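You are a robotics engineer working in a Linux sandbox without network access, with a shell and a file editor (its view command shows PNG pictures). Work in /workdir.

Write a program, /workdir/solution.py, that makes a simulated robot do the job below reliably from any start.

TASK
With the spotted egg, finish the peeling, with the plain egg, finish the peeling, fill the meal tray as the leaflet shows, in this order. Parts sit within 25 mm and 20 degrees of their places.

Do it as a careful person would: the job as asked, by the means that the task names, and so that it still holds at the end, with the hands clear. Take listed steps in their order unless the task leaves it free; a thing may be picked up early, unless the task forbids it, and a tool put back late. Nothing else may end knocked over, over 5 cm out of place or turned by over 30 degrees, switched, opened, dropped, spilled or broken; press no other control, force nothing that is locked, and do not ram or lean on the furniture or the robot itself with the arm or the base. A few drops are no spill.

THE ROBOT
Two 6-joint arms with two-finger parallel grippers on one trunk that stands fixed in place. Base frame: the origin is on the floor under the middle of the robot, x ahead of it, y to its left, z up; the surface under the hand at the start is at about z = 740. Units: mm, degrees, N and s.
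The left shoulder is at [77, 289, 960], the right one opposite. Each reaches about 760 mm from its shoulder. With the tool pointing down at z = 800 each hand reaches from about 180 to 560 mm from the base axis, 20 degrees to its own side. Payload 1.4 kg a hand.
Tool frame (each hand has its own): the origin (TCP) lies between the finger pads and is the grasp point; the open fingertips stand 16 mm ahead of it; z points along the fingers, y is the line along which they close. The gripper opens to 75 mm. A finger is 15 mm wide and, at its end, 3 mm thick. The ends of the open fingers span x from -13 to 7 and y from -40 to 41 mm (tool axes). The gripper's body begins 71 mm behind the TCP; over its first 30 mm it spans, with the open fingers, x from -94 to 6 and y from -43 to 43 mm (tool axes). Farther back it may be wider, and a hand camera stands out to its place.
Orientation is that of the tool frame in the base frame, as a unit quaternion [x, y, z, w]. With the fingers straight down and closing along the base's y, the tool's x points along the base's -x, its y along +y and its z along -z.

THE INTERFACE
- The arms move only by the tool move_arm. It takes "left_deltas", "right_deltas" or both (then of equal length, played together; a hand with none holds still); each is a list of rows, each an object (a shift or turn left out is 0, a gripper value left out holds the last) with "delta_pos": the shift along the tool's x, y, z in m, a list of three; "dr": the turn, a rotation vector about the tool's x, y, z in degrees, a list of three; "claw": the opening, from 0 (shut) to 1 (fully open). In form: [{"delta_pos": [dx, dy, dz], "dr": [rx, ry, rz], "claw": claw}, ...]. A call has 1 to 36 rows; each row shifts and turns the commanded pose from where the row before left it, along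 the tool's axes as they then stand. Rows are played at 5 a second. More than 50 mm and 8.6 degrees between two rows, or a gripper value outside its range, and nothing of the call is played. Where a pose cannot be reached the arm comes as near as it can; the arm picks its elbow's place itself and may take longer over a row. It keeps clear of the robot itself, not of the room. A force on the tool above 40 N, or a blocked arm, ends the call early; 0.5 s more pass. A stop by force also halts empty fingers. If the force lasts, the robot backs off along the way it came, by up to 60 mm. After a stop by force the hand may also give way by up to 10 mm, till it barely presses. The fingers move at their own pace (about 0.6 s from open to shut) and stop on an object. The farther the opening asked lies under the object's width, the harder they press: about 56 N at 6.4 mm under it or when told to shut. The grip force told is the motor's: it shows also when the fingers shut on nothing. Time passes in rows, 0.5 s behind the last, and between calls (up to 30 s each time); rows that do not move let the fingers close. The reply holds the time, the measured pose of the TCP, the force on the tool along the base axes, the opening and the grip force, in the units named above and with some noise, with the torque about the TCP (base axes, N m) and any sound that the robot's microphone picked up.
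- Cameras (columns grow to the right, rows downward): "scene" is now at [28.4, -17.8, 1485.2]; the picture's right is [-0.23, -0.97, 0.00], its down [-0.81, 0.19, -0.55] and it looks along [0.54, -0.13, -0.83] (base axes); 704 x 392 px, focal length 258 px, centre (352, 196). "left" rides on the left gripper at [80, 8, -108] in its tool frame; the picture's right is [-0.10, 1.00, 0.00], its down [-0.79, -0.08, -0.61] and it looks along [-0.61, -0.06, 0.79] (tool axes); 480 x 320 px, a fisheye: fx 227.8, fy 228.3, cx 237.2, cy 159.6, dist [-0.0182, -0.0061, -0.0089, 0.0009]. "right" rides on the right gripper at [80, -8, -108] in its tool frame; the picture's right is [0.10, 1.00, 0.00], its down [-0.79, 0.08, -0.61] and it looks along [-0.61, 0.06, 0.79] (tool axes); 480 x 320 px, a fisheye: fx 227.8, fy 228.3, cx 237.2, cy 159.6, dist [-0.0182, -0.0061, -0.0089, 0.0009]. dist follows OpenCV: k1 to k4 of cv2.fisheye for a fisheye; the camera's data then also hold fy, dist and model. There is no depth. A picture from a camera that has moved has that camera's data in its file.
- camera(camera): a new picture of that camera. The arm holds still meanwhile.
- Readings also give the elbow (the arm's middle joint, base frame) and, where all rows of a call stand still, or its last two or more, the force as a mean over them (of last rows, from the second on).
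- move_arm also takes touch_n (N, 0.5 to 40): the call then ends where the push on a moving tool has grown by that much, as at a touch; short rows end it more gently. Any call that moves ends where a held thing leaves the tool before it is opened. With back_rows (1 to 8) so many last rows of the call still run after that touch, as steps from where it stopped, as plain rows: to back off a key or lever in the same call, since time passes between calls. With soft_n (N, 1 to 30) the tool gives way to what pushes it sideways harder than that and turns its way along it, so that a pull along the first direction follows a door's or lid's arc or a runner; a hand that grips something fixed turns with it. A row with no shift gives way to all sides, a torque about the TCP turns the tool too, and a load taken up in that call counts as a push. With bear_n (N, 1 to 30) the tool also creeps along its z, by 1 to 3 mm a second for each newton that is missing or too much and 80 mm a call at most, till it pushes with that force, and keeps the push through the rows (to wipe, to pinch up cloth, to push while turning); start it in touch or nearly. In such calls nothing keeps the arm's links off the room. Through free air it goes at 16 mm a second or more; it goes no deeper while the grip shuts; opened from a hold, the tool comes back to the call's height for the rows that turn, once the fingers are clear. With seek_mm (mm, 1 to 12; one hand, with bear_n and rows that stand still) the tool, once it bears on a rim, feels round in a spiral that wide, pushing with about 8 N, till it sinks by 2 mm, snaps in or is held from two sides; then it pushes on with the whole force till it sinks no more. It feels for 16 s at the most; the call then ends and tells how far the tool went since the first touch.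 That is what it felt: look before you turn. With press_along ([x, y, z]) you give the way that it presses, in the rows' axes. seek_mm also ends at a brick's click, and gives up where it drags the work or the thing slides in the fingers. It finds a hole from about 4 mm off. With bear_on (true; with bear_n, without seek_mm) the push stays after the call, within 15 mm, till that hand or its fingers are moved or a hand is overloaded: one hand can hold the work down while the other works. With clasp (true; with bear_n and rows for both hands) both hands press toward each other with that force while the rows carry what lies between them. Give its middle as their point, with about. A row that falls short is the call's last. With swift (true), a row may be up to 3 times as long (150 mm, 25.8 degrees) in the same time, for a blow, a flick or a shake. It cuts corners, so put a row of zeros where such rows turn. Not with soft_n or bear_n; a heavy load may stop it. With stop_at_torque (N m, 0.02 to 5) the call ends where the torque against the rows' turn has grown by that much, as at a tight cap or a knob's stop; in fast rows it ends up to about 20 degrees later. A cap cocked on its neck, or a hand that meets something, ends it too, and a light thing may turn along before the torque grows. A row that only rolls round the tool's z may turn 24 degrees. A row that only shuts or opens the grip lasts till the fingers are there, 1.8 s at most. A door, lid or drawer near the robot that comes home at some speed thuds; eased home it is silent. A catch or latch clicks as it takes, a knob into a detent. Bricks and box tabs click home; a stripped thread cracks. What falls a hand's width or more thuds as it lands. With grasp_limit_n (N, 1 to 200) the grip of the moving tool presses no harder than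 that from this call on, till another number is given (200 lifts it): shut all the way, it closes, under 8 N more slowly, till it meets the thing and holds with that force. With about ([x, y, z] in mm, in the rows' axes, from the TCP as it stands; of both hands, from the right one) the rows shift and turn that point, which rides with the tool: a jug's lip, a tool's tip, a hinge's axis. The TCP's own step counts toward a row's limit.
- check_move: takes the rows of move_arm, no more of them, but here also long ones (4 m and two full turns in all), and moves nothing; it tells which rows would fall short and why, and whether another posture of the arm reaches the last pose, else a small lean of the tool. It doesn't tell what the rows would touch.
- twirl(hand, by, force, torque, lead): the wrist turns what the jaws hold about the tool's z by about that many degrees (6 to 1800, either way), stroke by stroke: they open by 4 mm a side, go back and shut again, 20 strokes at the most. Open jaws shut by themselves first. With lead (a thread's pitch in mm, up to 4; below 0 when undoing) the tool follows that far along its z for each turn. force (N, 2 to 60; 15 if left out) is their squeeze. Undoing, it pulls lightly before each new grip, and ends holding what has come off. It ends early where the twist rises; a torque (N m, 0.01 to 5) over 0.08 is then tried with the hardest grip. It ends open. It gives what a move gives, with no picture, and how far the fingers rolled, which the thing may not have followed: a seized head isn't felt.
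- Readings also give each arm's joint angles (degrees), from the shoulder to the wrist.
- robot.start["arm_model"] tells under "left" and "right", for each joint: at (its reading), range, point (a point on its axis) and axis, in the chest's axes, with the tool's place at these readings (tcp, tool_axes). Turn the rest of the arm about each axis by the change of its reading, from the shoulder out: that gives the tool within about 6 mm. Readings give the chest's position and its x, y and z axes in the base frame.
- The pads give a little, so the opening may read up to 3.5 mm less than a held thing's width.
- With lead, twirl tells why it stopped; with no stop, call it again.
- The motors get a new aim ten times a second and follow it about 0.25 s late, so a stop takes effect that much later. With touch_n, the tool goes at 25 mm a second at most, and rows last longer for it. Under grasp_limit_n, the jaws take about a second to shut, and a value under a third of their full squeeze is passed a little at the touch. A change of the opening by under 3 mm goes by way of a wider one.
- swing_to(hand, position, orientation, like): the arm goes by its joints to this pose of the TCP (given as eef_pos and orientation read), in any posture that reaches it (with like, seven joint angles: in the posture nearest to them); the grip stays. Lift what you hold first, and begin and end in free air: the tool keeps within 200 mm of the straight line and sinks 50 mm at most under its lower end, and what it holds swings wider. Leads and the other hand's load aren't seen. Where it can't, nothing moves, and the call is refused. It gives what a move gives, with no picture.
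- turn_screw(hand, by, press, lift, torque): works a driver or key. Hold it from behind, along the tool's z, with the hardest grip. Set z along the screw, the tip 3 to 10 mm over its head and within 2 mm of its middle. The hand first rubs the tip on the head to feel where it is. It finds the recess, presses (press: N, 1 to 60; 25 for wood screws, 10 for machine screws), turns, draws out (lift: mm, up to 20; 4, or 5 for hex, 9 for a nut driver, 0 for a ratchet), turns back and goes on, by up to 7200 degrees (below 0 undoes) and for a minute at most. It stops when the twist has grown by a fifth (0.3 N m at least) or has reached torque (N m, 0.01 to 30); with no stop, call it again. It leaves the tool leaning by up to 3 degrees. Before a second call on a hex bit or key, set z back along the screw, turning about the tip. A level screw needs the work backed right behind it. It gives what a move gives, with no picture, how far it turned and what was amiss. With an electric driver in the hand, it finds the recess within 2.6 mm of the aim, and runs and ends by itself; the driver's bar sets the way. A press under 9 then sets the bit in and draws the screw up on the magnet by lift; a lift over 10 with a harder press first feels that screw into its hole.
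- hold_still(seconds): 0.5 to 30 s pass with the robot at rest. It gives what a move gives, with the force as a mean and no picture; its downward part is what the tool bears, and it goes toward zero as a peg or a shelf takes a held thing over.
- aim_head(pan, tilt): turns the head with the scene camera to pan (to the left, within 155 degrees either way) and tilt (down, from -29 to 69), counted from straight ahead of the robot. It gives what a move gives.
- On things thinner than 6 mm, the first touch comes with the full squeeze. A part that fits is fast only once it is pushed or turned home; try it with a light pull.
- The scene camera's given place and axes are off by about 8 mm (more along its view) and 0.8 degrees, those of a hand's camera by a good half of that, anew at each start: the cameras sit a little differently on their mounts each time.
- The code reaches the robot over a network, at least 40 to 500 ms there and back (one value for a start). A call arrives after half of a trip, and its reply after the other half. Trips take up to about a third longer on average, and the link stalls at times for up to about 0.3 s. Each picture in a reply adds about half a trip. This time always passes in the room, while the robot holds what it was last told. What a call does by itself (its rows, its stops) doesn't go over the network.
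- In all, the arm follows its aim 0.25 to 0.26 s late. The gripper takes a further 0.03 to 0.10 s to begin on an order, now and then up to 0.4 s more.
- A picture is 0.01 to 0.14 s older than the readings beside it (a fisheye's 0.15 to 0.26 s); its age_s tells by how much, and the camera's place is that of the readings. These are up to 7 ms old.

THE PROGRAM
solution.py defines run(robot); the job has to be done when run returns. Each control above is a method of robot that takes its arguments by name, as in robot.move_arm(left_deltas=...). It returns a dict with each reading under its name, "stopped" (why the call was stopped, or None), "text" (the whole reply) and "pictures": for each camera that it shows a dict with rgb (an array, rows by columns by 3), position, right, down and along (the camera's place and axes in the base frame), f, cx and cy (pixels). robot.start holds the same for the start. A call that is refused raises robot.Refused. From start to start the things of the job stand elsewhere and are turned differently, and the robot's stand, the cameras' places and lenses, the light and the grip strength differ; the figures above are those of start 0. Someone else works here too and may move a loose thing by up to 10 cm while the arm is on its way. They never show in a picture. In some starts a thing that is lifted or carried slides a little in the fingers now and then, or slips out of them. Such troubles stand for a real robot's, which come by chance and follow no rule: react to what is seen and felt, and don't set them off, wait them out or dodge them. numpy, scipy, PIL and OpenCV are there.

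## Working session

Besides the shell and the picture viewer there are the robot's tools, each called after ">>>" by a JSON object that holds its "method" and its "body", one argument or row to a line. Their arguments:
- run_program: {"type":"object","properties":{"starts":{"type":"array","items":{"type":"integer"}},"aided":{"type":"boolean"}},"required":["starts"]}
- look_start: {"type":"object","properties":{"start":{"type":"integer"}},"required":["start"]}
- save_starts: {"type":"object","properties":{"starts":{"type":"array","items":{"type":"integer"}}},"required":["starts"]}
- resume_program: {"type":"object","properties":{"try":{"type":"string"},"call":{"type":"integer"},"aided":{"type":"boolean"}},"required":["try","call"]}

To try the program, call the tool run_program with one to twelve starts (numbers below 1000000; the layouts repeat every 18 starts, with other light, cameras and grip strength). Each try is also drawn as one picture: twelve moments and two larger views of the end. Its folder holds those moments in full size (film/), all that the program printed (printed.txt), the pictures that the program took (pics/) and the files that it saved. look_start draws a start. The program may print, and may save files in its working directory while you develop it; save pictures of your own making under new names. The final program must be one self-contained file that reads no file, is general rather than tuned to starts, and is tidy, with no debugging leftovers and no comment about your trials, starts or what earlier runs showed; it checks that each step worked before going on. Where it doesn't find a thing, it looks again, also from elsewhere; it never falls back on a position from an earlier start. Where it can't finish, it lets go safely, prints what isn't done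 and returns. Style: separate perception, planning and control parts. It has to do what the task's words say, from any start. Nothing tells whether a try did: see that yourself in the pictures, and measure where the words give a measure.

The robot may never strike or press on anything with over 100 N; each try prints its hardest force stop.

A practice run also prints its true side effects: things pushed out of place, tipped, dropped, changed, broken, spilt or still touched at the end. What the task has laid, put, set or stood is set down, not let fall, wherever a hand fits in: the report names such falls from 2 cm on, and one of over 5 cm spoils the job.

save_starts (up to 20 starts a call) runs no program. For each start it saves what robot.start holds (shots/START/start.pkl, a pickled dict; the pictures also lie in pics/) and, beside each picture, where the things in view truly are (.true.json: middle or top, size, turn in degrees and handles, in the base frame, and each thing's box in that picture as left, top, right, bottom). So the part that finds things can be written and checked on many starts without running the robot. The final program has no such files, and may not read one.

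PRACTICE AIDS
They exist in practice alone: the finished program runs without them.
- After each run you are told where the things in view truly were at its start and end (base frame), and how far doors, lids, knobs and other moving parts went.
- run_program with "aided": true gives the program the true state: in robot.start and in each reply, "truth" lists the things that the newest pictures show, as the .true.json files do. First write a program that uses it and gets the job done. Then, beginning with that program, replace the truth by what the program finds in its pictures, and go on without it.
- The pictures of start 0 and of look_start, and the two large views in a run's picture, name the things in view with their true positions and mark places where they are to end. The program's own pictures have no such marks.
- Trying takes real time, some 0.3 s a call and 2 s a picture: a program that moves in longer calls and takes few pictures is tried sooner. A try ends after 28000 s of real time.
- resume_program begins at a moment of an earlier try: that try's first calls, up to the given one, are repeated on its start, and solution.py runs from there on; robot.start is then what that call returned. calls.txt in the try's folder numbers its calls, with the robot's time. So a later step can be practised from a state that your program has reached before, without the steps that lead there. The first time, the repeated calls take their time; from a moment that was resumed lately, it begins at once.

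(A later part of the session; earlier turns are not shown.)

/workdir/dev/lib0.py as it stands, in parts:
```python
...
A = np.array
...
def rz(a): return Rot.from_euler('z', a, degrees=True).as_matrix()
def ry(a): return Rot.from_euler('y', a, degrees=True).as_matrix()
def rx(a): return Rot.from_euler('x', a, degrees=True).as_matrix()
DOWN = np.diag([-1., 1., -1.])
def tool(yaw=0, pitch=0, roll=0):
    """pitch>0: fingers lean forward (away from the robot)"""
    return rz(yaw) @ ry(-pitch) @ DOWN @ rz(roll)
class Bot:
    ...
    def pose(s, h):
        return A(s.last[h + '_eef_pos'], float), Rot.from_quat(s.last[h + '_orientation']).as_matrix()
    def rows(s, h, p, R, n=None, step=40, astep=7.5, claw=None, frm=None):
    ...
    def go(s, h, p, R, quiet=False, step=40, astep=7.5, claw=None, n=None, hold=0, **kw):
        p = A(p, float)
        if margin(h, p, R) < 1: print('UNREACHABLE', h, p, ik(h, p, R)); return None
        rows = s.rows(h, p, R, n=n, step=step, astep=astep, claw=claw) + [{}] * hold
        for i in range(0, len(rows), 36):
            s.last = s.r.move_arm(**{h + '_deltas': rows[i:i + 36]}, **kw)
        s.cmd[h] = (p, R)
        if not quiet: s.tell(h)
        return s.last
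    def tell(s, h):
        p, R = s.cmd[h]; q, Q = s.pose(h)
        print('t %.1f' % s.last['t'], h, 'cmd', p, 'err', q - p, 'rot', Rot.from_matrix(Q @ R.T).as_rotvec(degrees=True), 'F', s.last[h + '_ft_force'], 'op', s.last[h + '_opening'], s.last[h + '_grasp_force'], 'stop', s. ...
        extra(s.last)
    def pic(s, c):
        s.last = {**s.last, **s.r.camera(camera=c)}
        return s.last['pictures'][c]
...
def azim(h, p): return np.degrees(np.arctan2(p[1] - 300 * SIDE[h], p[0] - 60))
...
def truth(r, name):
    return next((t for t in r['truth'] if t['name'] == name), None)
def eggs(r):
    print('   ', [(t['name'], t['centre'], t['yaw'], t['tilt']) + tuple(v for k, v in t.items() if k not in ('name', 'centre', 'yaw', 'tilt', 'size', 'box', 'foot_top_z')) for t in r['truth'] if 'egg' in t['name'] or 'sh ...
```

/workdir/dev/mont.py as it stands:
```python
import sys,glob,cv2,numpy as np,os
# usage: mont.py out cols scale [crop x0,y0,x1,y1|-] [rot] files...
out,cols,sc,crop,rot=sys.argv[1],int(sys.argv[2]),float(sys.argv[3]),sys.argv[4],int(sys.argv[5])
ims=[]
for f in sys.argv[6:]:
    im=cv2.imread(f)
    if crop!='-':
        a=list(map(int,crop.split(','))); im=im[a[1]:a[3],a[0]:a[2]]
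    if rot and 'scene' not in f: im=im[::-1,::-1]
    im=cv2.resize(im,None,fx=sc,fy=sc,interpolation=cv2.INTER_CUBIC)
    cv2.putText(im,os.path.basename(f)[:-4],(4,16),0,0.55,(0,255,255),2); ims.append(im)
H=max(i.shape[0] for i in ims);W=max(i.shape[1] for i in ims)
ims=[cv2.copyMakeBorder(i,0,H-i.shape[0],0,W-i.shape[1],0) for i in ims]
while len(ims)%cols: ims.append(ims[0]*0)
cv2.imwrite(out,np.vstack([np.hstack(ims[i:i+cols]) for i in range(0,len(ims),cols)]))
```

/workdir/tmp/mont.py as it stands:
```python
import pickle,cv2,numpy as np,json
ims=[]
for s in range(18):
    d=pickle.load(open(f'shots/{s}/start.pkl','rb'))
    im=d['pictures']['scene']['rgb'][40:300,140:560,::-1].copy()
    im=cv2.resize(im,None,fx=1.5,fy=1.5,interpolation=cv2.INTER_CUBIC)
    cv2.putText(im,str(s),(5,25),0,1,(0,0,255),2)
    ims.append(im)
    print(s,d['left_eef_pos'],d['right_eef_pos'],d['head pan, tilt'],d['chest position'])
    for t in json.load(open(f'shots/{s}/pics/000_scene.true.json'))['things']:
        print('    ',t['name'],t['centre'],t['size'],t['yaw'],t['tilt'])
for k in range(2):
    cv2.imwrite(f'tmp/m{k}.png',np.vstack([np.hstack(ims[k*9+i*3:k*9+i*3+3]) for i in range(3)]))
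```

View /workdir/tmp/b.png

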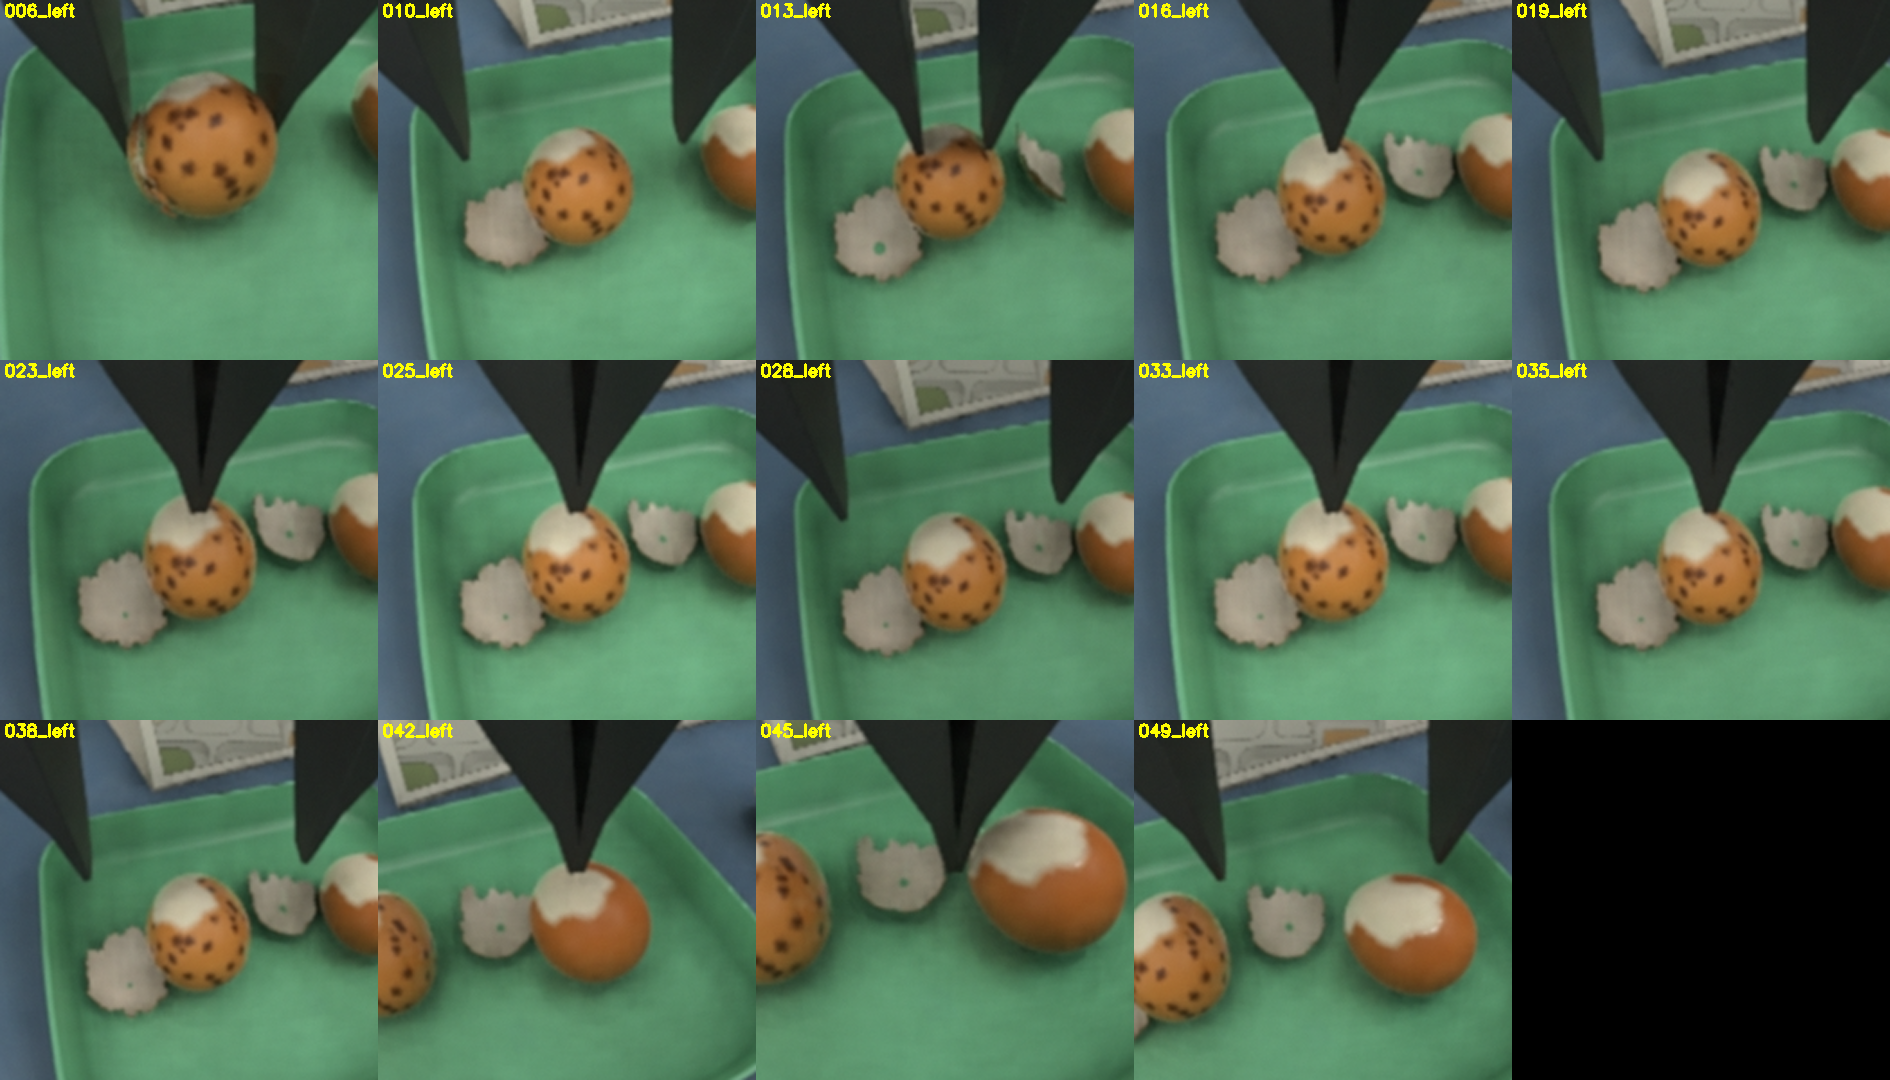

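```bash
cd /workdir; python3 - <<'E'
s=open('/workdir/dev/lib0.py').read()
s=s.replace("""            s.last = s.r.move_arm(**{h + '_deltas': rows[i:i + 36]}, **kw)
        s.cmd[h] = (p, R)
        if not quiet: s.tell(h)
""","""            s.last = s.r.move_arm(**{h + '_deltas': rows[i:i + 36]}, **kw)
            if s.last['stopped']: break
        s.cmd[h] = (p, R)
        if not quiet or s.last['stopped']: s.tell(h)
        if 'now the measured' in s.last['text']: s.cmd[h] = s.pose(h)
""")
s+='''
def lean(h, p, close_yaw, pitch):
    """tool leaning outward by pitch, fingers closing (about) along close_yaw"""
    az = azim(h, p); best = None
    for k in (-360, -180, 0, 180, 360):
        roll = close_yaw - 90 - az + k
        if best is None or abs(roll) < abs(best): best = roll
    return tool(az, pitch, -best)
'''
open('/workdir/dev/lib0.py','w').write(s)
E
cat > dev/e3.py <<'E'
def run(robot):
    b = Bot(robot)
    def look(name):
        p,Q=b.cmd['left']
        b.go('left', p, Q, claw=0.9, hold=2, quiet=True)
        b.go('left', [p[0],p[1],820], Q, quiet=True); b.pic('left'); t=truth(b.last,name); eggs(b.last); b.pic('right')
        return A(t['centre']), t['yaw']
    b.go('right', [400, -100, 900], tool(30,30))
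    b.go('right', [535, 60, 815], tool(50,45))
    n='plain egg'; c=A([535,138,765.]); yaw=9
    for da in (90,90,0,45,-45):
        R=lean('left',c,yaw+da,14)
        if da==90 and c[0]==535: b.go('left', [480,150,900], R)
        print('---',da)
        b.go('left', c+[0,0,60], R, claw=0.95, quiet=True)
        b.go('left', c+[0,2,5], R, step=20, hold=1)
        b.go('left', c+[0,2,5], R, claw=0, hold=5, grasp_limit_n=10)
        for dz in (-3,-9,-15,-21):
            b.go('left', c+[0,2,dz], R, step=3, hold=2); b.pic('left')
        b.go('left', c+[0,2,5], R, step=10, quiet=True)
        c,yaw=look(n)
E
cat dev/lib0.py dev/e3.py > solution.py
```

```text
(no output)
```

>>> {"method": "run_program", "body": {
  "starts": [0],
  "aided": true
}}

```text
start 0: the program ran to its end; ended at 98 s after 83 calls; force stops 0; side effects: none; picture: runs/007_start0/film.png
truly, at the start (base frame, mm): spotted egg middle [540.0, 220.0, 765.0], turned -16.0 degrees; plain egg middle [535.0, 138.0, 765.0], turned 9.0 degrees; steel meal tray middle [449.0, -105.0, 753.0], turned 2.0 degrees; rice cake roll middle [680.0, -426.0, 762.0], turned -93.0 degrees; rice cake roll middle [612.0, -422.0, 762.0], turned -93.0 degrees; fried tempeh middle [542.0, -378.0, 753.0], turned -88.0 degrees; chilli sauce tub middle [338.0, -320.0, 754.0], turned 16.0 degrees; tangerine middle [468.0, -394.0, 767.0], turned -93.0 degrees; green peeling dish middle [540.0, 180.0, 755.0], turned -90.0 degrees; serving platter middle [575.0, -420.0, 747.0], turned -93.0 degrees
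truly, at the end (base frame, mm): spotted egg middle [540.0, 220.0, 765.0], turned -16.0 degrees; plain egg middle [534.0, 137.0, 766.0], turned 11.0 degrees; steel meal tray middle [449.0, -105.0, 753.0], turned 2.0 degrees; rice cake roll middle [680.0, -426.0, 762.0], turned -93.0 degrees; rice cake roll middle [612.0, -422.0, 762.0], turned -93.0 degrees; green peeling dish middle [540.0, 180.0, 755.0], turned -90.0 degrees; leaflet middle [803.0, 14.0, 873.0], turned -82.0 degrees
 cmd [534. 139. 757.] err [38.1 12.1 69.6] rot [-1.2 -8.5  4.8] F [7.8, 2.3, 0.3] op 0.0 22.9 stop None
   >> ['left hand out of reach, approached as far as the arm can: row 2 (row 2: the arm would meet the other arm; short by 3.0 mm and 0.0 degrees)']
t 51.7 left cmd [534. 139. 751.] err [38.  12.1 75.5] rot [-1.2 -8.5  4.8] F [8.5, 1.7, -0.3] op 0.0 23.5 stop None
   >> ['left hand out of reach, approached as far as the arm can: row 1 (row 1: the arm would meet the other arm; short by 3.0 mm and 0.0 degrees)']
t 52.8 left cmd [534. 139. 745.] err [38.  12.1 81.5] rot [-1.2 -8.5  4.8] F [8.4, 2.1, -0.3] op 0.0 23.7 stop None
   >> ['left hand out of reach, approached as far as the arm can: row 2 (row 2: the arm would meet the other arm; short by 3.0 mm and 0.0 degrees)']
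    [('spotted egg', [540.0, 220.0, 765.0], -16.0, 26), ('plain egg', [534.0, 137.0, 766.0], 11.0, 13)]
--- 45
t 60.4 left cmd [534. 139. 771.] err [ 3.2 12.3 57.3] rot [ 1.6 -0.3  0.9] F [3.4, 1.2, -1.3] op 70.8 0.0 stop None
t 66.2 left cmd [534. 139. 771.] err [-0.5  6.8 58.9] rot [ 1.1 -0.   0.8] F [1.3, 1.7, -1.0] op 0.0 43.0 stop None
t 67.8 left cmd [534. 139. 763.] err [ 0.5  5.2 65.7] rot [ 0.8 -0.3  0.6] F [-0.1, 0.8, -0.3] op 0.0 43.1 stop None
t 69.3 left cmd [534. 139. 757.] err [ 0.5  1.8 67. ] rot [ 0.5 -0.4  0.3] F [0.5, 0.6, 0.3] op 0.0 42.6 stop None
t 70.8 left cmd [534. 139. 751.] err [ 0.2  1.  66.6] rot [ 0.5 -0.3  0.2] F [-0.1, -0.6, 0.0] op 0.0 43.4 stop None
t 72.3 left cmd [534. 139. 745.] err [ 0.7  0.3 67.2] rot [ 0.5 -0.4  0.2] F [0.6, -0.6, 0.7] op 0.0 42.7 stop None
    [('spotted egg', [540.0, 220.0, 765.0], -16.0, 26), ('plain egg', [534.0, 137.0, 766.0], 11.0, 13)]
--- -45
t 81.1 left cmd [534. 139. 771.] err [-1.2 -3.8 65.1] rot [ 0.1 -0.3 -0.1] F [0.3, 0.4, 0.5] op 71.3 0.0 stop None
t 87.3 left cmd [534. 139. 771.] err [-2.4 -3.5 61.7] rot [ 0.1 -0.2  0. ] F [-0.1, -0.2, -0.2] op 0.0 2.8 stop None
t 88.9 left cmd [534. 139. 763.] err [-1.  -3.3 66.1] rot [ 0.1 -0.3 -0.1] F [0.0, -0.5, 0.3] op 0.0 3.3 stop None
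t 90.4 left cmd [534. 139. 757.] err [-0.8 -3.2 66.2] rot [ 0.  -0.5 -0.2] F [0.6, -0.3, -0.1] op 0.0 2.8 stop None
t 91.9 left cmd [534. 139. 751.] err [-1.  -2.8 66.2] rot [ 0.1 -0.4 -0. ] F [0.3, 0.0, 0.0] op 0.0 2.8 stop None
t 93.4 left cmd [534. 139. 745.] err [-0.9 -3.  66. ] rot [ 0.1 -0.4 -0. ] F [-0.6, -0.8, 0.2] op 0.0 2.7 stop None
    [('spotted egg', [540.0, 220.0, 765.0], -16.0, 26), ('plain egg', [534.0, 137.0, 766.0], 11.0, 13)]
```

```bash
cd /workdir; head -32 runs/007_start0/printed.txt | cut -c1-200; python3 dev/mont.py tmp/b.png 6 1.4 130,20,340,220 1 $(ls runs/007_start0/pics/*_{left,right}.png | sort| grep -v 000_ | head -12)
```

```text
t 2.8 right cmd [ 400. -100.  900.] err [-1.4 -2.6  1.8] rot [0.1 0.4 0.3] F [-1.2, -1.0, 0.2] op 74.7 0.0 stop None
t 4.6 right cmd [535.  60. 815.] err [-1.4 -3.3  2.8] rot [-0.   0.1 -0.6] F [-3.5, -1.8, 0.8] op 74.7 0.2 stop None
t 6.2 left cmd [480. 150. 900.] err [-4.5  1.1  0.8] rot [ 0.4  0.4 -0.1] F [-3.4, 0.3, -0.1] op 74.8 0.1 stop None
--- 90
t 8.7 left cmd [535. 140. 770.] err [2.  3.7 5.2] rot [ 0.5 -0.4  0.1] F [-0.1, -0.3, 1.3] op 71.0 0.0 stop None
t 12.3 left cmd [535. 140. 770.] err [-1.   1.2  0.6] rot [-0.1  0.1  0.2] F [0.2, 0.6, 0.1] op 43.5 13.0 stop None
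t 13.9 left cmd [535. 140. 762.] err [-0.9  1.9  8.1] rot [-0.1 -0.   0.2] F [0.1, -0.3, 3.1] op 43.5 13.4 stop None
t 15.4 left cmd [535. 140. 756.] err [ 0.5  0.7 13.6] rot [-0.3 -0.3  0.2] F [-1.3, 0.4, 4.1] op 43.4 12.3 stop None
t 16.9 left cmd [535. 140. 750.] err [ 1.8 -0.2 18.4] rot [-0.5 -0.5  0.1] F [-1.0, 1.2, 5.0] op 43.2 11.1 stop None
t 18.4 left cmd [535. 140. 744.] err [ 3.6 -1.  23. ] rot [-0.8 -0.9  0.2] F [-1.6, 0.8, 6.8] op 43.1 10.1 stop None
    [('spotted egg', [540.0, 220.0, 765.0], -16.0, 26), ('plain egg', [534.0, 140.0, 765.0], 10.0, 26)]
--- 90
t 25.0 left cmd [534. 142. 770.] err [ 0.5 -0.7  3.2] rot [-0.2 -0.1  0. ] F [0.7, 0.3, 0.1] op 70.9 0.1 stop None
t 28.6 left cmd [534. 142. 770.] err [-1.3  0.6 -0.7] rot [-0.   0.2  0. ] F [-0.2, 0.0, 1.7] op 43.3 13.2 stop None
t 30.2 left cmd [534. 142. 762.] err [-1.4  0.4  7. ] rot [-0.   0.2  0. ] F [-1.5, 0.5, 2.0] op 43.3 13.2 stop None
t 31.7 left cmd [534. 142. 756.] err [-1.3  0.3 12.7] rot [-0.   0.1  0. ] F [-1.1, 0.3, 4.1] op 43.3 12.9 stop None
t 33.2 left cmd [534. 142. 750.] err [-1.1  0.3 18.3] rot [-0.   0.1  0.2] F [-1.1, 1.2, 6.0] op 43.3 12.7 stop None
t 34.7 left cmd [534. 142. 744.] err [-0.2  0.1 23.5] rot [-0.  -0.   0.2] F [-2.1, 2.1, 6.5] op 43.3 13.0 stop None
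    [('spotted egg', [540.0, 220.0, 765.0], -16.0, 26), ('plain egg', [534.0, 137.0, 766.0], 11.0, 13)]
--- 0
t 42.5 left cmd [534. 139. 771.] err [37.  12.7 56.3] rot [-1.2 -8.   5.4] F [9.2, 0.4, 2.9] op 71.5 0.2 stop None
   >> ['left hand out of reach, approached as far as the arm can: row 2 (row 2: the arm would meet the other arm; short by 16.0 mm and 0.0 degrees)']
t 48.7 left cmd [534. 139. 771.] err [38.2 12.1 55.7] rot [-1.4 -8.5  4.9] F [8.4, 2.9, 0.8] op 0.0 23.6 stop None
t 49.7 left cmd [534. 139. 763.] err [38.1 12.1 63.7] rot [-1.4 -8.5  4.9] F [8.5, 1.6, 0.3] op 0.0 23.2 stop None
   >> ['left hand out of reach, approached as far as the arm can: row 2 (row 2: the arm would meet the other arm; short by 3.0 mm and 0.0 degrees)']
t 50.8 left cmd [534. 139. 757.] err [38.1 12.1 69.6] rot [-1.2 -8.5  4.8] F [7.8, 2.3, 0.3] op 0.0 22.9 stop None
   >> ['left hand out of reach, approached as far as the arm can: row 2 (row 2: the arm would meet the other arm; short by 3.0 mm and 0.0 degrees)']
t 51.7 left cmd [534. 139. 751.] err [38.  12.1 75.5] rot [-1.2 -8.5  4.8] F [8.5, 1.7, -0.3] op 0.0 23.5 stop None
   >> ['left hand out of reach, approached as far as the arm can: row 1 (row 1: the arm would meet the other arm; short by 3.0 mm and 0.0 degrees)']
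t 52.8 left cmd [534. 139. 745.] err [38.  12.1 81.5] rot [-1.2 -8.5  4.8] F [8.4, 2.1, -0.3] op 0.0 23.7 stop None
   >> ['left hand out of reach, approached as far as the arm can: row 2 (row 2: the arm would meet the other arm; short by 3.0 mm and 0.0 degrees)']
    [('spotted egg', [540.0, 220.0, 765.0], -16.0, 26), ('plain egg', [534.0, 137.0, 766.0], 11.0, 13)]
```

View /workdir/tmp/b.png

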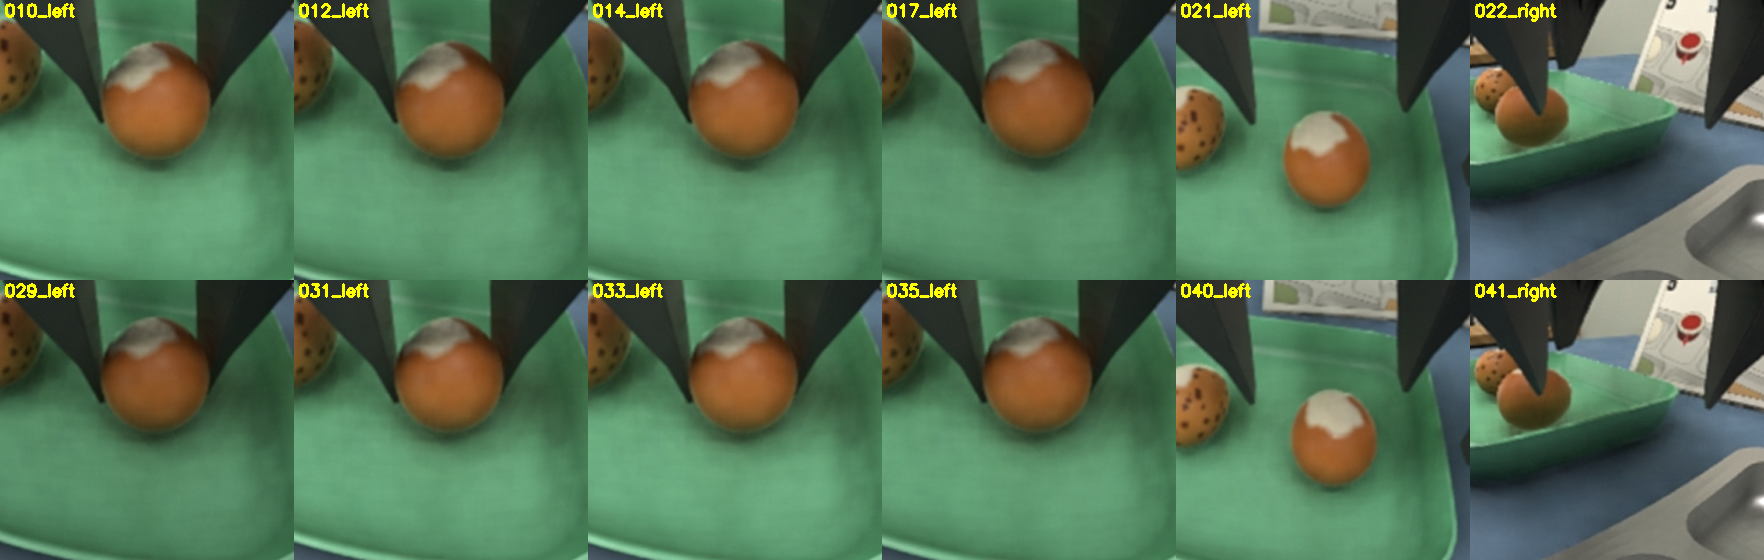

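```bash
cd /workdir; cat > dev/e3.py <<'E'
import os
def run(robot):
    b = Bot(robot)
    print(os.getcwd(), robot.start['head pan, tilt'])
    def look(name):
        p,Q=b.cmd['left']
        b.go('left', p, Q, claw=0.9, hold=2, quiet=True)
        b.go('left', [p[0],p[1],820], Q, quiet=True); b.pic('left'); t=truth(b.last,name); eggs(b.last)
        return A(t['centre']), t['yaw']
    b.go('left', [480,200,900], tool(-10,12), quiet=True)
    for n in ('spotted egg','plain egg'):
        t=truth(robot.start,n); c=A(t['centre']); yaw=t['yaw']
        for it,(f,z0,z1) in enumerate([(4,12,-25),(6,12,-30),(25,8,-50)] if n[0]=='s' else [(25,8,-50),(4,12,-25),(6,12,-30)]):
            R=lean('left',c,yaw+90,14)
            print('---',n,f,z0,z1)
            b.go('left', c+[0,0,60], R, claw=0.85, quiet=True)
            b.go('left', c+[0,2,z0], R, step=20, hold=1, quiet=True)
            b.go('left', c+[0,2,z0], R, claw=0, hold=5, grasp_limit_n=f)
            for dz in np.linspace(z0,z1,4)[1:]:
                b.go('left', c+[0,2,dz], R, step=3, hold=1); b.pic('left')
            b.go('left', c+[0,2,b.pose('left')[0][2]-c[2]], R, step=10, quiet=True)
            c,yaw=look(n)
E
cat dev/lib0.py dev/e3.py > solution.py
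```

```text
(no output)
```

>>> {"method": "run_program", "body": {
  "starts": [0],
  "aided": true
}}

```text
start 0: the program ran to its end; ended at 97 s after 79 calls; force stops 0; side effects: none; picture: runs/008_start0/film.png
truly, at the start (base frame, mm): spotted egg middle [540.0, 220.0, 765.0], turned -16.0 degrees; plain egg middle [535.0, 138.0, 765.0], turned 9.0 degrees; steel meal tray middle [449.0, -105.0, 753.0], turned 2.0 degrees; rice cake roll middle [680.0, -426.0, 762.0], turned -93.0 degrees; rice cake roll middle [612.0, -422.0, 762.0], turned -93.0 degrees; fried tempeh middle [542.0, -378.0, 753.0], turned -88.0 degrees; chilli sauce tub middle [338.0, -320.0, 754.0], turned 16.0 degrees; tangerine middle [468.0, -394.0, 767.0], turned -93.0 degrees; green peeling dish middle [540.0, 180.0, 755.0], turned -90.0 degrees; serving platter middle [575.0, -420.0, 747.0], turned -93.0 degrees
truly, at the end (base frame, mm): spotted egg middle [552.0, 219.0, 767.0], turned -11.0 degrees; plain egg middle [527.0, 143.0, 766.0], turned -6.0 degrees; steel meal tray middle [449.0, -105.0, 753.0], turned 2.0 degrees; rice cake roll middle [680.0, -426.0, 762.0], turned -93.0 degrees; rice cake roll middle [612.0, -422.0, 762.0], turned -93.0 degrees; fried tempeh middle [542.0, -378.0, 753.0], turned -88.0 degrees; chilli sauce tub middle [338.0, -320.0, 754.0], turned 16.0 degrees; tangerine middle [468.0, -394.0, 767.0], turned -93.0 degrees; green peeling dish middle [541.0, 183.0, 755.0], turned -90.0 degrees; leaflet middle [803.0, 14.0, 873.0], turned -82.0 degrees; serving platter middle [575.0, -420.0, 747.0], turned -93.0 degrees
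p None
    [('spotted egg', [544.0, 221.0, 765.0], -15.0, 26), ('plain egg', [535.0, 138.0, 765.0], 8.0, 26)]
--- spotted egg 25 8 -50
t 38.1 left cmd [544. 223. 773.] err [-1.  -0.9  0.6] rot [ 0.1 -0.  -0. ] F [-0.2, -0.8, 0.6] op 42.7 20.7 stop None
t 40.2 left cmd [544.  223.  753.7] err [ 1.5 -1.7 18.6] rot [-0.1 -0.7 -0.1] F [-0.6, -0.5, 7.5] op 42.7 20.4 stop None
t 42.5 left cmd [544.  223.  734.3] err [ 6.3 -2.5 36.5] rot [-0.2 -1.6  0. ] F [-2.7, 1.0, 11.7] op 42.8 21.7 stop None
t 44.9 left cmd [544. 223. 715.] err [22.6 -5.  49.3] rot [-0.9 -5.3  0.1] F [-2.9, 0.3, 14.1] op 42.4 21.3 stop None
    [('spotted egg', [551.0, 211.0, 767.0], -9.0, 10), ('plain egg', [536.0, 138.0, 765.0], 8.0, 26)]
--- plain egg 25 8 -50
t 54.6 left cmd [535. 140. 773.] err [-0.8 -1.3 -0.3] rot [0.1 0.1 0. ] F [-0.1, -0.9, -0.2] op 43.2 21.5 stop None
t 56.8 left cmd [535.  140.  753.7] err [-0.5 -1.1 17.8] rot [ 0. -0.  0.] F [-0.3, 0.6, 7.3] op 43.2 21.0 stop None
t 59.1 left cmd [535.  140.  734.3] err [ 0.7 -2.2 35.4] rot [-0.  -0.5 -0.1] F [-2.7, 2.6, 13.2] op 43.2 21.0 stop None
t 61.4 left cmd [535. 140. 715.] err [ 4.4 -3.5 47.4] rot [-0.6 -1.1  0. ] F [-3.8, 2.2, 14.9] op 43.5 22.9 stop None
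    [('spotted egg', [551.0, 218.0, 767.0], -9.0, 10), ('plain egg', [534.0, 129.0, 766.0], -3.0, 6)]
--- plain egg 4 12 -25
t 71.2 left cmd [534. 131. 778.] err [ 0.3 -1.3  0.1] rot [-0.1 -0.1  0.3] F [2.2, -0.2, 1.4] op 42.8 7.6 stop None
t 73.0 left cmd [534.  131.  765.7] err [ 1.1 -1.6 10.8] rot [-0.3 -0.4  0.2] F [0.2, 0.2, 4.4] op 42.7 7.1 stop None
t 74.9 left cmd [534.  131.  753.3] err [ 4.2 -2.9 19.2] rot [-0.6 -1.4  0.3] F [-1.1, 0.2, 5.8] op 42.3 6.2 stop None
t 76.8 left cmd [534. 131. 741.] err [ 8.  -5.1 22.6] rot [-1.1 -2.3  0.1] F [-0.4, 0.3, 5.1] op 42.2 1.3 stop None
    [('spotted egg', [551.0, 218.0, 767.0], -8.0, 9), ('plain egg', [532.0, 137.0, 765.0], -5.0, 26)]
--- plain egg 6 12 -30
t 86.6 left cmd [532. 139. 777.] err [-0.1 -2.3  1.8] rot [-0.2 -0.4 -0.1] F [0.1, -0.2, -0.2] op 43.0 9.3 stop None
t 88.4 left cmd [532. 139. 763.] err [ 1.1 -2.5 14.7] rot [-0.2 -0.6 -0.1] F [-0.1, -0.3, 3.3] op 43.2 9.1 stop None
t 90.3 left cmd [532. 139. 749.] err [ 3.6 -4.  24.2] rot [-0.5 -1.5 -0.1] F [-0.4, -0.5, 7.4] op 43.0 9.5 stop None
t 92.7 left cmd [532. 139. 735.] err [ 7.  -4.1 27.8] rot [-0.8 -2.1 -0.1] F [-1.1, -1.4, 9.0] op 42.3 5.6 stop None
    [('spotted egg', [552.0, 219.0, 767.0], -11.0, 5), ('plain egg', [527.0, 143.0, 766.0], -6.0, 39)]
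```

```bash
cd /workdir; D=$(ls -d runs/* | tail -1); cat $D/printed.txt | cut -c1-200; python3 dev/mont.py tmp/b.png 8 1.3 150,30,330,210 1 $(ls $D/pics/*_left.png | sort| grep -v 000_ )
```

```text
/workdir/runs/008_start0 [-13.5, 56.4]
--- spotted egg 4 12 -25
t 7.4 left cmd [540. 222. 777.] err [-1.3 -0.1  0.6] rot [ 0.1 -0.  -0.2] F [-0.4, 0.2, 0.1] op 43.2 7.2 stop None
t 9.2 left cmd [540.  222.  764.7] err [-0.9 -0.2 11.7] rot [ 0.1 -0.1 -0.2] F [-1.5, 0.6, 3.2] op 43.2 7.2 stop None
t 11.6 left cmd [540.  222.  752.3] err [ 2.8 -1.2 19.3] rot [-0. -1.  0.] F [-1.0, 0.0, 4.2] op 43.6 5.1 stop None
t 13.5 left cmd [540. 222. 740.] err [ 7.3 -1.4 22. ] rot [-0.1 -2.  -0.1] F [-1.9, -0.1, 6.2] op 46.8 5.3 stop None
    [('spotted egg', [544.0, 220.0, 765.0], -15.0, 26), ('plain egg', [535.0, 138.0, 765.0], 8.0, 26)]
--- spotted egg 6 12 -30
t 22.6 left cmd [544. 222. 777.] err [ 0.3 -0.9  2.1] rot [ 0.2 -0.3  0.1] F [0.5, -1.1, 1.4] op 43.2 4.1 stop None
t 24.4 left cmd [544. 222. 763.] err [ 1.5 -0.8 12.4] rot [ 0.  -0.5  0.1] F [-0.1, 0.0, 2.8] op 43.2 4.2 stop None
t 26.7 left cmd [544. 222. 749.] err [ 4.6 -0.9 16. ] rot [-0.2 -1.3  0.1] F [-3.5, -0.1, 5.3] op 42.5 4.8 stop None
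t 28.6 left cmd [544. 222. 735.] err [ 6.1 -0.3 28. ] rot [-0.1 -1.6  0.1] F [-0.6, 1.3, 7.6] op 42.7 5.1 stop None
    [('spotted egg', [544.0, 221.0, 765.0], -15.0, 26), ('plain egg', [535.0, 138.0, 765.0], 8.0, 26)]
--- spotted egg 25 8 -50
t 38.1 left cmd [544. 223. 773.] err [-1.  -0.9  0.6] rot [ 0.1 -0.  -0. ] F [-0.2, -0.8, 0.6] op 42.7 20.7 stop None
t 40.2 left cmd [544.  223.  753.7] err [ 1.5 -1.7 18.6] rot [-0.1 -0.7 -0.1] F [-0.6, -0.5, 7.5] op 42.7 20.4 stop None
t 42.5 left cmd [544.  223.  734.3] err [ 6.3 -2.5 36.5] rot [-0.2 -1.6  0. ] F [-2.7, 1.0, 11.7] op 42.8 21.7 stop None
t 44.9 left cmd [544. 223. 715.] err [22.6 -5.  49.3] rot [-0.9 -5.3  0.1] F [-2.9, 0.3, 14.1] op 42.4 21.3 stop None
    [('spotted egg', [551.0, 211.0, 767.0], -9.0, 10), ('plain egg', [536.0, 138.0, 765.0], 8.0, 26)]
--- plain egg 25 8 -50
t 54.6 left cmd [535. 140. 773.] err [-0.8 -1.3 -0.3] rot [0.1 0.1 0. ] F [-0.1, -0.9, -0.2] op 43.2 21.5 stop None
t 56.8 left cmd [535.  140.  753.7] err [-0.5 -1.1 17.8] rot [ 0. -0.  0.] F [-0.3, 0.6, 7.3] op 43.2 21.0 stop None
t 59.1 left cmd [535.  140.  734.3] err [ 0.7 -2.2 35.4] rot [-0.  -0.5 -0.1] F [-2.7, 2.6, 13.2] op 43.2 21.0 stop None
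t 61.4 left cmd [535. 140. 715.] err [ 4.4 -3.5 47.4] rot [-0.6 -1.1  0. ] F [-3.8, 2.2, 14.9] op 43.5 22.9 stop None
    [('spotted egg', [551.0, 218.0, 767.0], -9.0, 10), ('plain egg', [534.0, 129.0, 766.0], -3.0, 6)]
--- plain egg 4 12 -25
t 71.2 left cmd [534. 131. 778.] err [ 0.3 -1.3  0.1] rot [-0.1 -0.1  0.3] F [2.2, -0.2, 1.4] op 42.8 7.6 stop None
t 73.0 left cmd [534.  131.  765.7] err [ 1.1 -1.6 10.8] rot [-0.3 -0.4  0.2] F [0.2, 0.2, 4.4] op 42.7 7.1 stop None
t 74.9 left cmd [534.  131.  753.3] err [ 4.2 -2.9 19.2] rot [-0.6 -1.4  0.3] F [-1.1, 0.2, 5.8] op 42.3 6.2 stop None
t 76.8 left cmd [534. 131. 741.] err [ 8.  -5.1 22.6] rot [-1.1 -2.3  0.1] F [-0.4, 0.3, 5.1] op 42.2 1.3 stop None
    [('spotted egg', [551.0, 218.0, 767.0], -8.0, 9), ('plain egg', [532.0, 137.0, 765.0], -5.0, 26)]
--- plain egg 6 12 -30
t 86.6 left cmd [532. 139. 777.] err [-0.1 -2.3  1.8] rot [-0.2 -0.4 -0.1] F [0.1, -0.2, -0.2] op 43.0 9.3 stop None
t 88.4 left cmd [532. 139. 763.] err [ 1.1 -2.5 14.7] rot [-0.2 -0.6 -0.1] F [-0.1, -0.3, 3.3] op 43.2 9.1 stop None
t 90.3 left cmd [532. 139. 749.] err [ 3.6 -4.  24.2] rot [-0.5 -1.5 -0.1] F [-0.4, -0.5, 7.4] op 43.0 9.5 stop None
t 92.7 left cmd [532. 139. 735.] err [ 7.  -4.1 27.8] rot [-0.8 -2.1 -0.1] F [-1.1, -1.4, 9.0] op 42.3 5.6 stop None
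    [('spotted egg', [552.0, 219.0, 767.0], -11.0, 5), ('plain egg', [527.0, 143.0, 766.0], -6.0, 39)]
```

View /workdir/tmp/b.png

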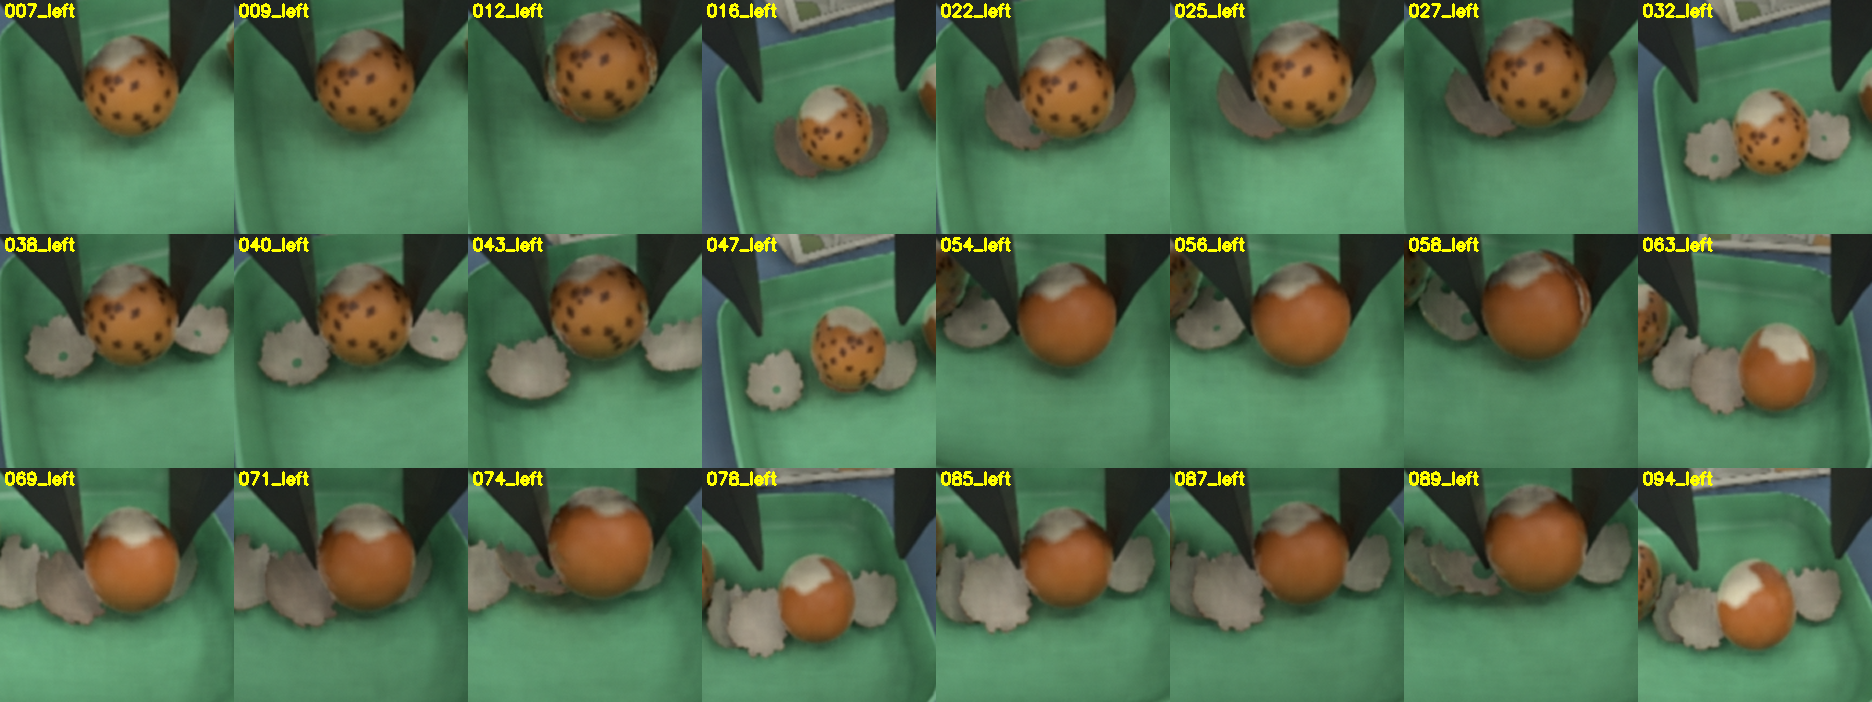

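```bash
cd /workdir; cat >> dev/lib0.py <<'E'
def frame(close_yaw, lean_y=0, lean_x=0):
    """tool y along close_yaw; lean_y>0 tips the fingers toward tool -x (camera sinks)"""
    return rz(close_yaw - 90) @ ry(-lean_y) @ DOWN @ rx(lean_x)
E
cat > dev/e4.py <<'E'
def run(robot):
    b = Bot(robot); H='left'
    def fine(p,R,**k):
        b.go(H,p,R,quiet=True,**k)
        e=p-b.pose(H)[0]
        if np.linalg.norm(e)>2: b.go(H,p+e,R,quiet=True,hold=1)
    def look(name):
        p,Q=b.cmd[H]
        b.go(H, p, Q, claw=0.9, hold=1, quiet=True)
        b.go(H, [p[0],p[1],820], Q, quiet=True); b.pic(H); t=truth(b.last,name); eggs(b.last)
        return A(t['centre']), t['yaw']
    def rub(c,R,claw):
        b.go(H, c+[0,0,55], R, claw=claw, quiet=True)
        fine(c+[0,0,12], R, step=20)
        b.go(H, b.cmd[H][0], R, claw=0, hold=4, grasp_limit_n=4, quiet=True)
        b.go(H, c+[0,0,-25], R, step=4, hold=1)
        b.go(H, b.pose(H)[0], R, step=15, quiet=True)
    def roll(c,yaw,dst):
        R0,R1=frame(yaw,-25),frame(yaw,35)
        b.go(H, c+[0,0,55], R0, claw=1, quiet=True)
        fine(c+[0,0,4], R0, step=20)
        b.go(H, b.cmd[H][0], R0, claw=0, hold=4, grasp_limit_n=6)
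        b.go(H, c+[0,0,30], R0, quiet=True); b.pic(H)
        b.go(H, dst+[0,0,30], R1, quiet=True); b.pic(H)
        b.go(H, dst+[0,0,2], R1, step=10, hold=1)
    b.go(H, [480,200,900], tool(-10,12), quiet=True)
    n='spotted egg'
    t=truth(robot.start,n); c=A(t['centre']); yaw=t['yaw']
    rub(c,frame(yaw+90,12),.8); c,yaw=look(n)
    rub(c,frame(yaw,0),1); c,yaw=look(n)
    roll(c,yaw,A([500,230,765.])); c,yaw=look(n)
    rub(c,frame(yaw+90,8),.8); c,yaw=look(n)
    roll(c,yaw,A([560,220,765.])); c,yaw=look(n)
    rub(c,frame(yaw+90,14),.8); c,yaw=look(n)
    roll(c,yaw,A([500,180,765.])); c,yaw=look(n)
    roll(c,yaw,A([500,180,765.])); c,yaw=look(n)
    b.go(H,[500,180,880],tool(-10,10)); b.pic(H)
E
cat dev/lib0.py dev/e4.py > solution.py
```

```text
(no output)
```

>>> {"method": "run_program", "body": {
  "starts": [0],
  "aided": true
}}

```text
start 0: the program ran to its end; ended at 112 s after 83 calls; force stops 1, the hardest at 40 N; side effects: none; picture: runs/009_start0/film.png
truly, at the start (base frame, mm): spotted egg middle [540.0, 220.0, 765.0], turned -16.0 degrees; plain egg middle [535.0, 138.0, 765.0], turned 9.0 degrees; steel meal tray middle [449.0, -105.0, 753.0], turned 2.0 degrees; rice cake roll middle [680.0, -426.0, 762.0], turned -93.0 degrees; rice cake roll middle [612.0, -422.0, 762.0], turned -93.0 degrees; fried tempeh middle [542.0, -378.0, 753.0], turned -88.0 degrees; chilli sauce tub middle [338.0, -320.0, 754.0], turned 16.0 degrees; tangerine middle [468.0, -394.0, 767.0], turned -93.0 degrees; green peeling dish middle [540.0, 180.0, 755.0], turned -90.0 degrees; serving platter middle [575.0, -420.0, 747.0], turned -93.0 degrees
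truly, at the end (base frame, mm): spotted egg middle [495.0, 171.0, 765.0], turned -28.0 degrees; plain egg middle [553.0, 139.0, 765.0], turned 7.0 degrees; steel meal tray middle [449.0, -105.0, 753.0], turned 2.0 degrees; rice cake roll middle [680.0, -426.0, 762.0], turned -93.0 degrees; rice cake roll middle [612.0, -422.0, 762.0], turned -93.0 degrees; fried tempeh middle [542.0, -378.0, 753.0], turned -88.0 degrees; chilli sauce tub middle [338.0, -320.0, 754.0], turned 16.0 degrees; tangerine middle [468.0, -394.0, 767.0], turned -93.0 degrees; green peeling dish middle [542.0, 192.0, 755.0], turned -92.0 degrees; leaflet middle [803.0, 14.0, 873.0], turned -82.0 degrees; serving platter middle [575.0, -420.0, 747.0], turned -93.0 degrees
 cmd [549.6 217.2 767.1] err [-2.1  0.3 -1.6] rot [-0.   0.3  0.2] F [-1.4, 1.0, -0.9] op 55.2 7.7 stop None
   >> ['stops so far: 1, the hardest at 40 N']
t 38.2 left cmd [500. 230. 767.] err [-2.1 -0.4  1.3] rot [0.2 0.  0.1] F [-1.1, -0.9, 0.3] op 55.4 7.5 stop None
   >> ['stops so far: 1, the hardest at 40 N']
    [('spotted egg', [490.0, 213.0, 766.0], -42.0, 39), ('plain egg', [535.0, 138.0, 765.0], 9.0, 26)]
t 49.6 left cmd [490. 213. 741.] err [ 4.4 -0.4 20.4] rot [-0.2 -1.   0.4] F [-0.2, -0.2, 7.6] op 43.4 3.8 stop None
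   >> ['stops so far: 1, the hardest at 40 N']
    [('spotted egg', [492.0, 222.0, 767.0], -34.0, 39), ('plain egg', [535.0, 138.0, 765.0], 8.0, 26)]
t 60.9 left cmd [489.8 221.5 760. ] err [ 4.2 -0.4 17.2] rot [ 1.9 -1.9 -0.1] F [-0.9, 0.2, 6.0] op 55.4 6.8 stop None
   >> ['stops so far: 1, the hardest at 40 N']
UNREACHABLE left [560. 220. 795.] (array([   3.3,   83. ,   13.8,  102.9,   60.4, -125.9]), np.float64(-26.782834700719945))
UNREACHABLE left [560. 220. 767.] (array([   3.3,   85.9,   13.8,  100. ,   60.4, -125.9]), np.float64(-24.087373719214497))
    [('spotted egg', [502.0, 236.0, 766.0], -30.0, 55), ('plain egg', [535.0, 139.0, 765.0], 8.0, 26)]
t 74.8 left cmd [502. 236. 741.] err [ 7.7 -1.9 19.9] rot [-0.3 -1.7  0.1] F [-1.8, 0.0, 8.3] op 42.3 5.0 stop None
   >> ['stops so far: 1, the hardest at 40 N']
    [('spotted egg', [503.0, 238.0, 766.0], -29.0, 38), ('plain egg', [536.0, 151.0, 766.0], 5.0, 39)]
t 86.7 left cmd [501.2 238.3 760.5] err [ 5.2 -1.5 11.8] rot [ 1.  -1.5 -0. ] F [-0.7, -0.5, 3.2] op 56.5 10.1 stop None
   >> ['stops so far: 1, the hardest at 40 N']
t 91.5 left cmd [500. 180. 767.] err [-0.9  0.2  1.6] rot [0.5 0.2 0.2] F [-1.3, -0.5, 1.5] op 56.5 9.1 stop None
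   >> ['stops so far: 1, the hardest at 40 N']
    [('spotted egg', [495.0, 174.0, 766.0], -28.0, 90), ('plain egg', [551.0, 139.0, 765.0], 6.0, 26)]
t 101.2 left cmd [494.6 173.7 756.9] err [ 2.9 -0.4 20.1] rot [ 1.8 -1.8 -0.5] F [-0.9, 0.2, 6.4] op 56.4 10.0 stop None
   >> ['stops so far: 1, the hardest at 40 N']
t 106.2 left cmd [500. 180. 767.] err [-1.2 -0.7  4.8] rot [0.3 0.1 0.2] F [-0.9, 0.2, 2.1] op 56.4 10.4 stop None
   >> ['stops so far: 1, the hardest at 40 N']
    [('spotted egg', [495.0, 171.0, 765.0], -28.0, 154), ('plain egg', [553.0, 139.0, 765.0], 7.0, 26)]
t 112.0 left cmd [500. 180. 880.] err [-0.8  1.3 -2. ] rot [-0. -0. -0.] F [-2.0, 1.7, -0.8] op 67.5 0.1 stop None
   >> ['stops so far: 1, the hardest at 40 N']
```

```bash
cd /workdir; D=$(ls -d runs/* | tail -1); head -12 $D/printed.txt | cut -c1-200; python3 dev/mont.py tmp/b.png 6 1.3 120,10,360,220 1 $(ls $D/pics/*_left.png | sort| grep -v 000_ )
```

```text
t 10.4 left cmd [540. 220. 740.] err [ 6.  -0.8 21. ] rot [-0.2 -1.5  0.2] F [-0.3, -0.3, 7.4] op 46.3 5.7 stop None
    [('spotted egg', [546.0, 217.0, 765.0], -14.0, 26), ('plain egg', [535.0, 138.0, 765.0], 9.0, 26)]
t 23.7 left cmd [546. 217. 740.] err [ 5.4  2.2 33.4] rot [ 0.2 -1.3  0.4] F [-0.1, -0.5, -0.1] op 57.5 7.4 stop stopped in row 7 (left hand): the force on the tool passed its limit at 40 N (the readi
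   >> ['stops so far: 1, the hardest at 40 N', 'stopped in row 7 (left hand): the force on the tool passed its limit at 40 N (the readings are from after the stop); the commanded pose is now the measu
    [('spotted egg', [548.0, 217.0, 765.0], -14.0, 26), ('plain egg', [535.0, 138.0, 765.0], 9.0, 26)]
t 33.3 left cmd [549.6 217.2 767.1] err [-2.1  0.3 -1.6] rot [-0.   0.3  0.2] F [-1.4, 1.0, -0.9] op 55.2 7.7 stop None
   >> ['stops so far: 1, the hardest at 40 N']
t 38.2 left cmd [500. 230. 767.] err [-2.1 -0.4  1.3] rot [0.2 0.  0.1] F [-1.1, -0.9, 0.3] op 55.4 7.5 stop None
   >> ['stops so far: 1, the hardest at 40 N']
    [('spotted egg', [490.0, 213.0, 766.0], -42.0, 39), ('plain egg', [535.0, 138.0, 765.0], 9.0, 26)]
t 49.6 left cmd [490. 213. 741.] err [ 4.4 -0.4 20.4] rot [-0.2 -1.   0.4] F [-0.2, -0.2, 7.6] op 43.4 3.8 stop None
   >> ['stops so far: 1, the hardest at 40 N']
```

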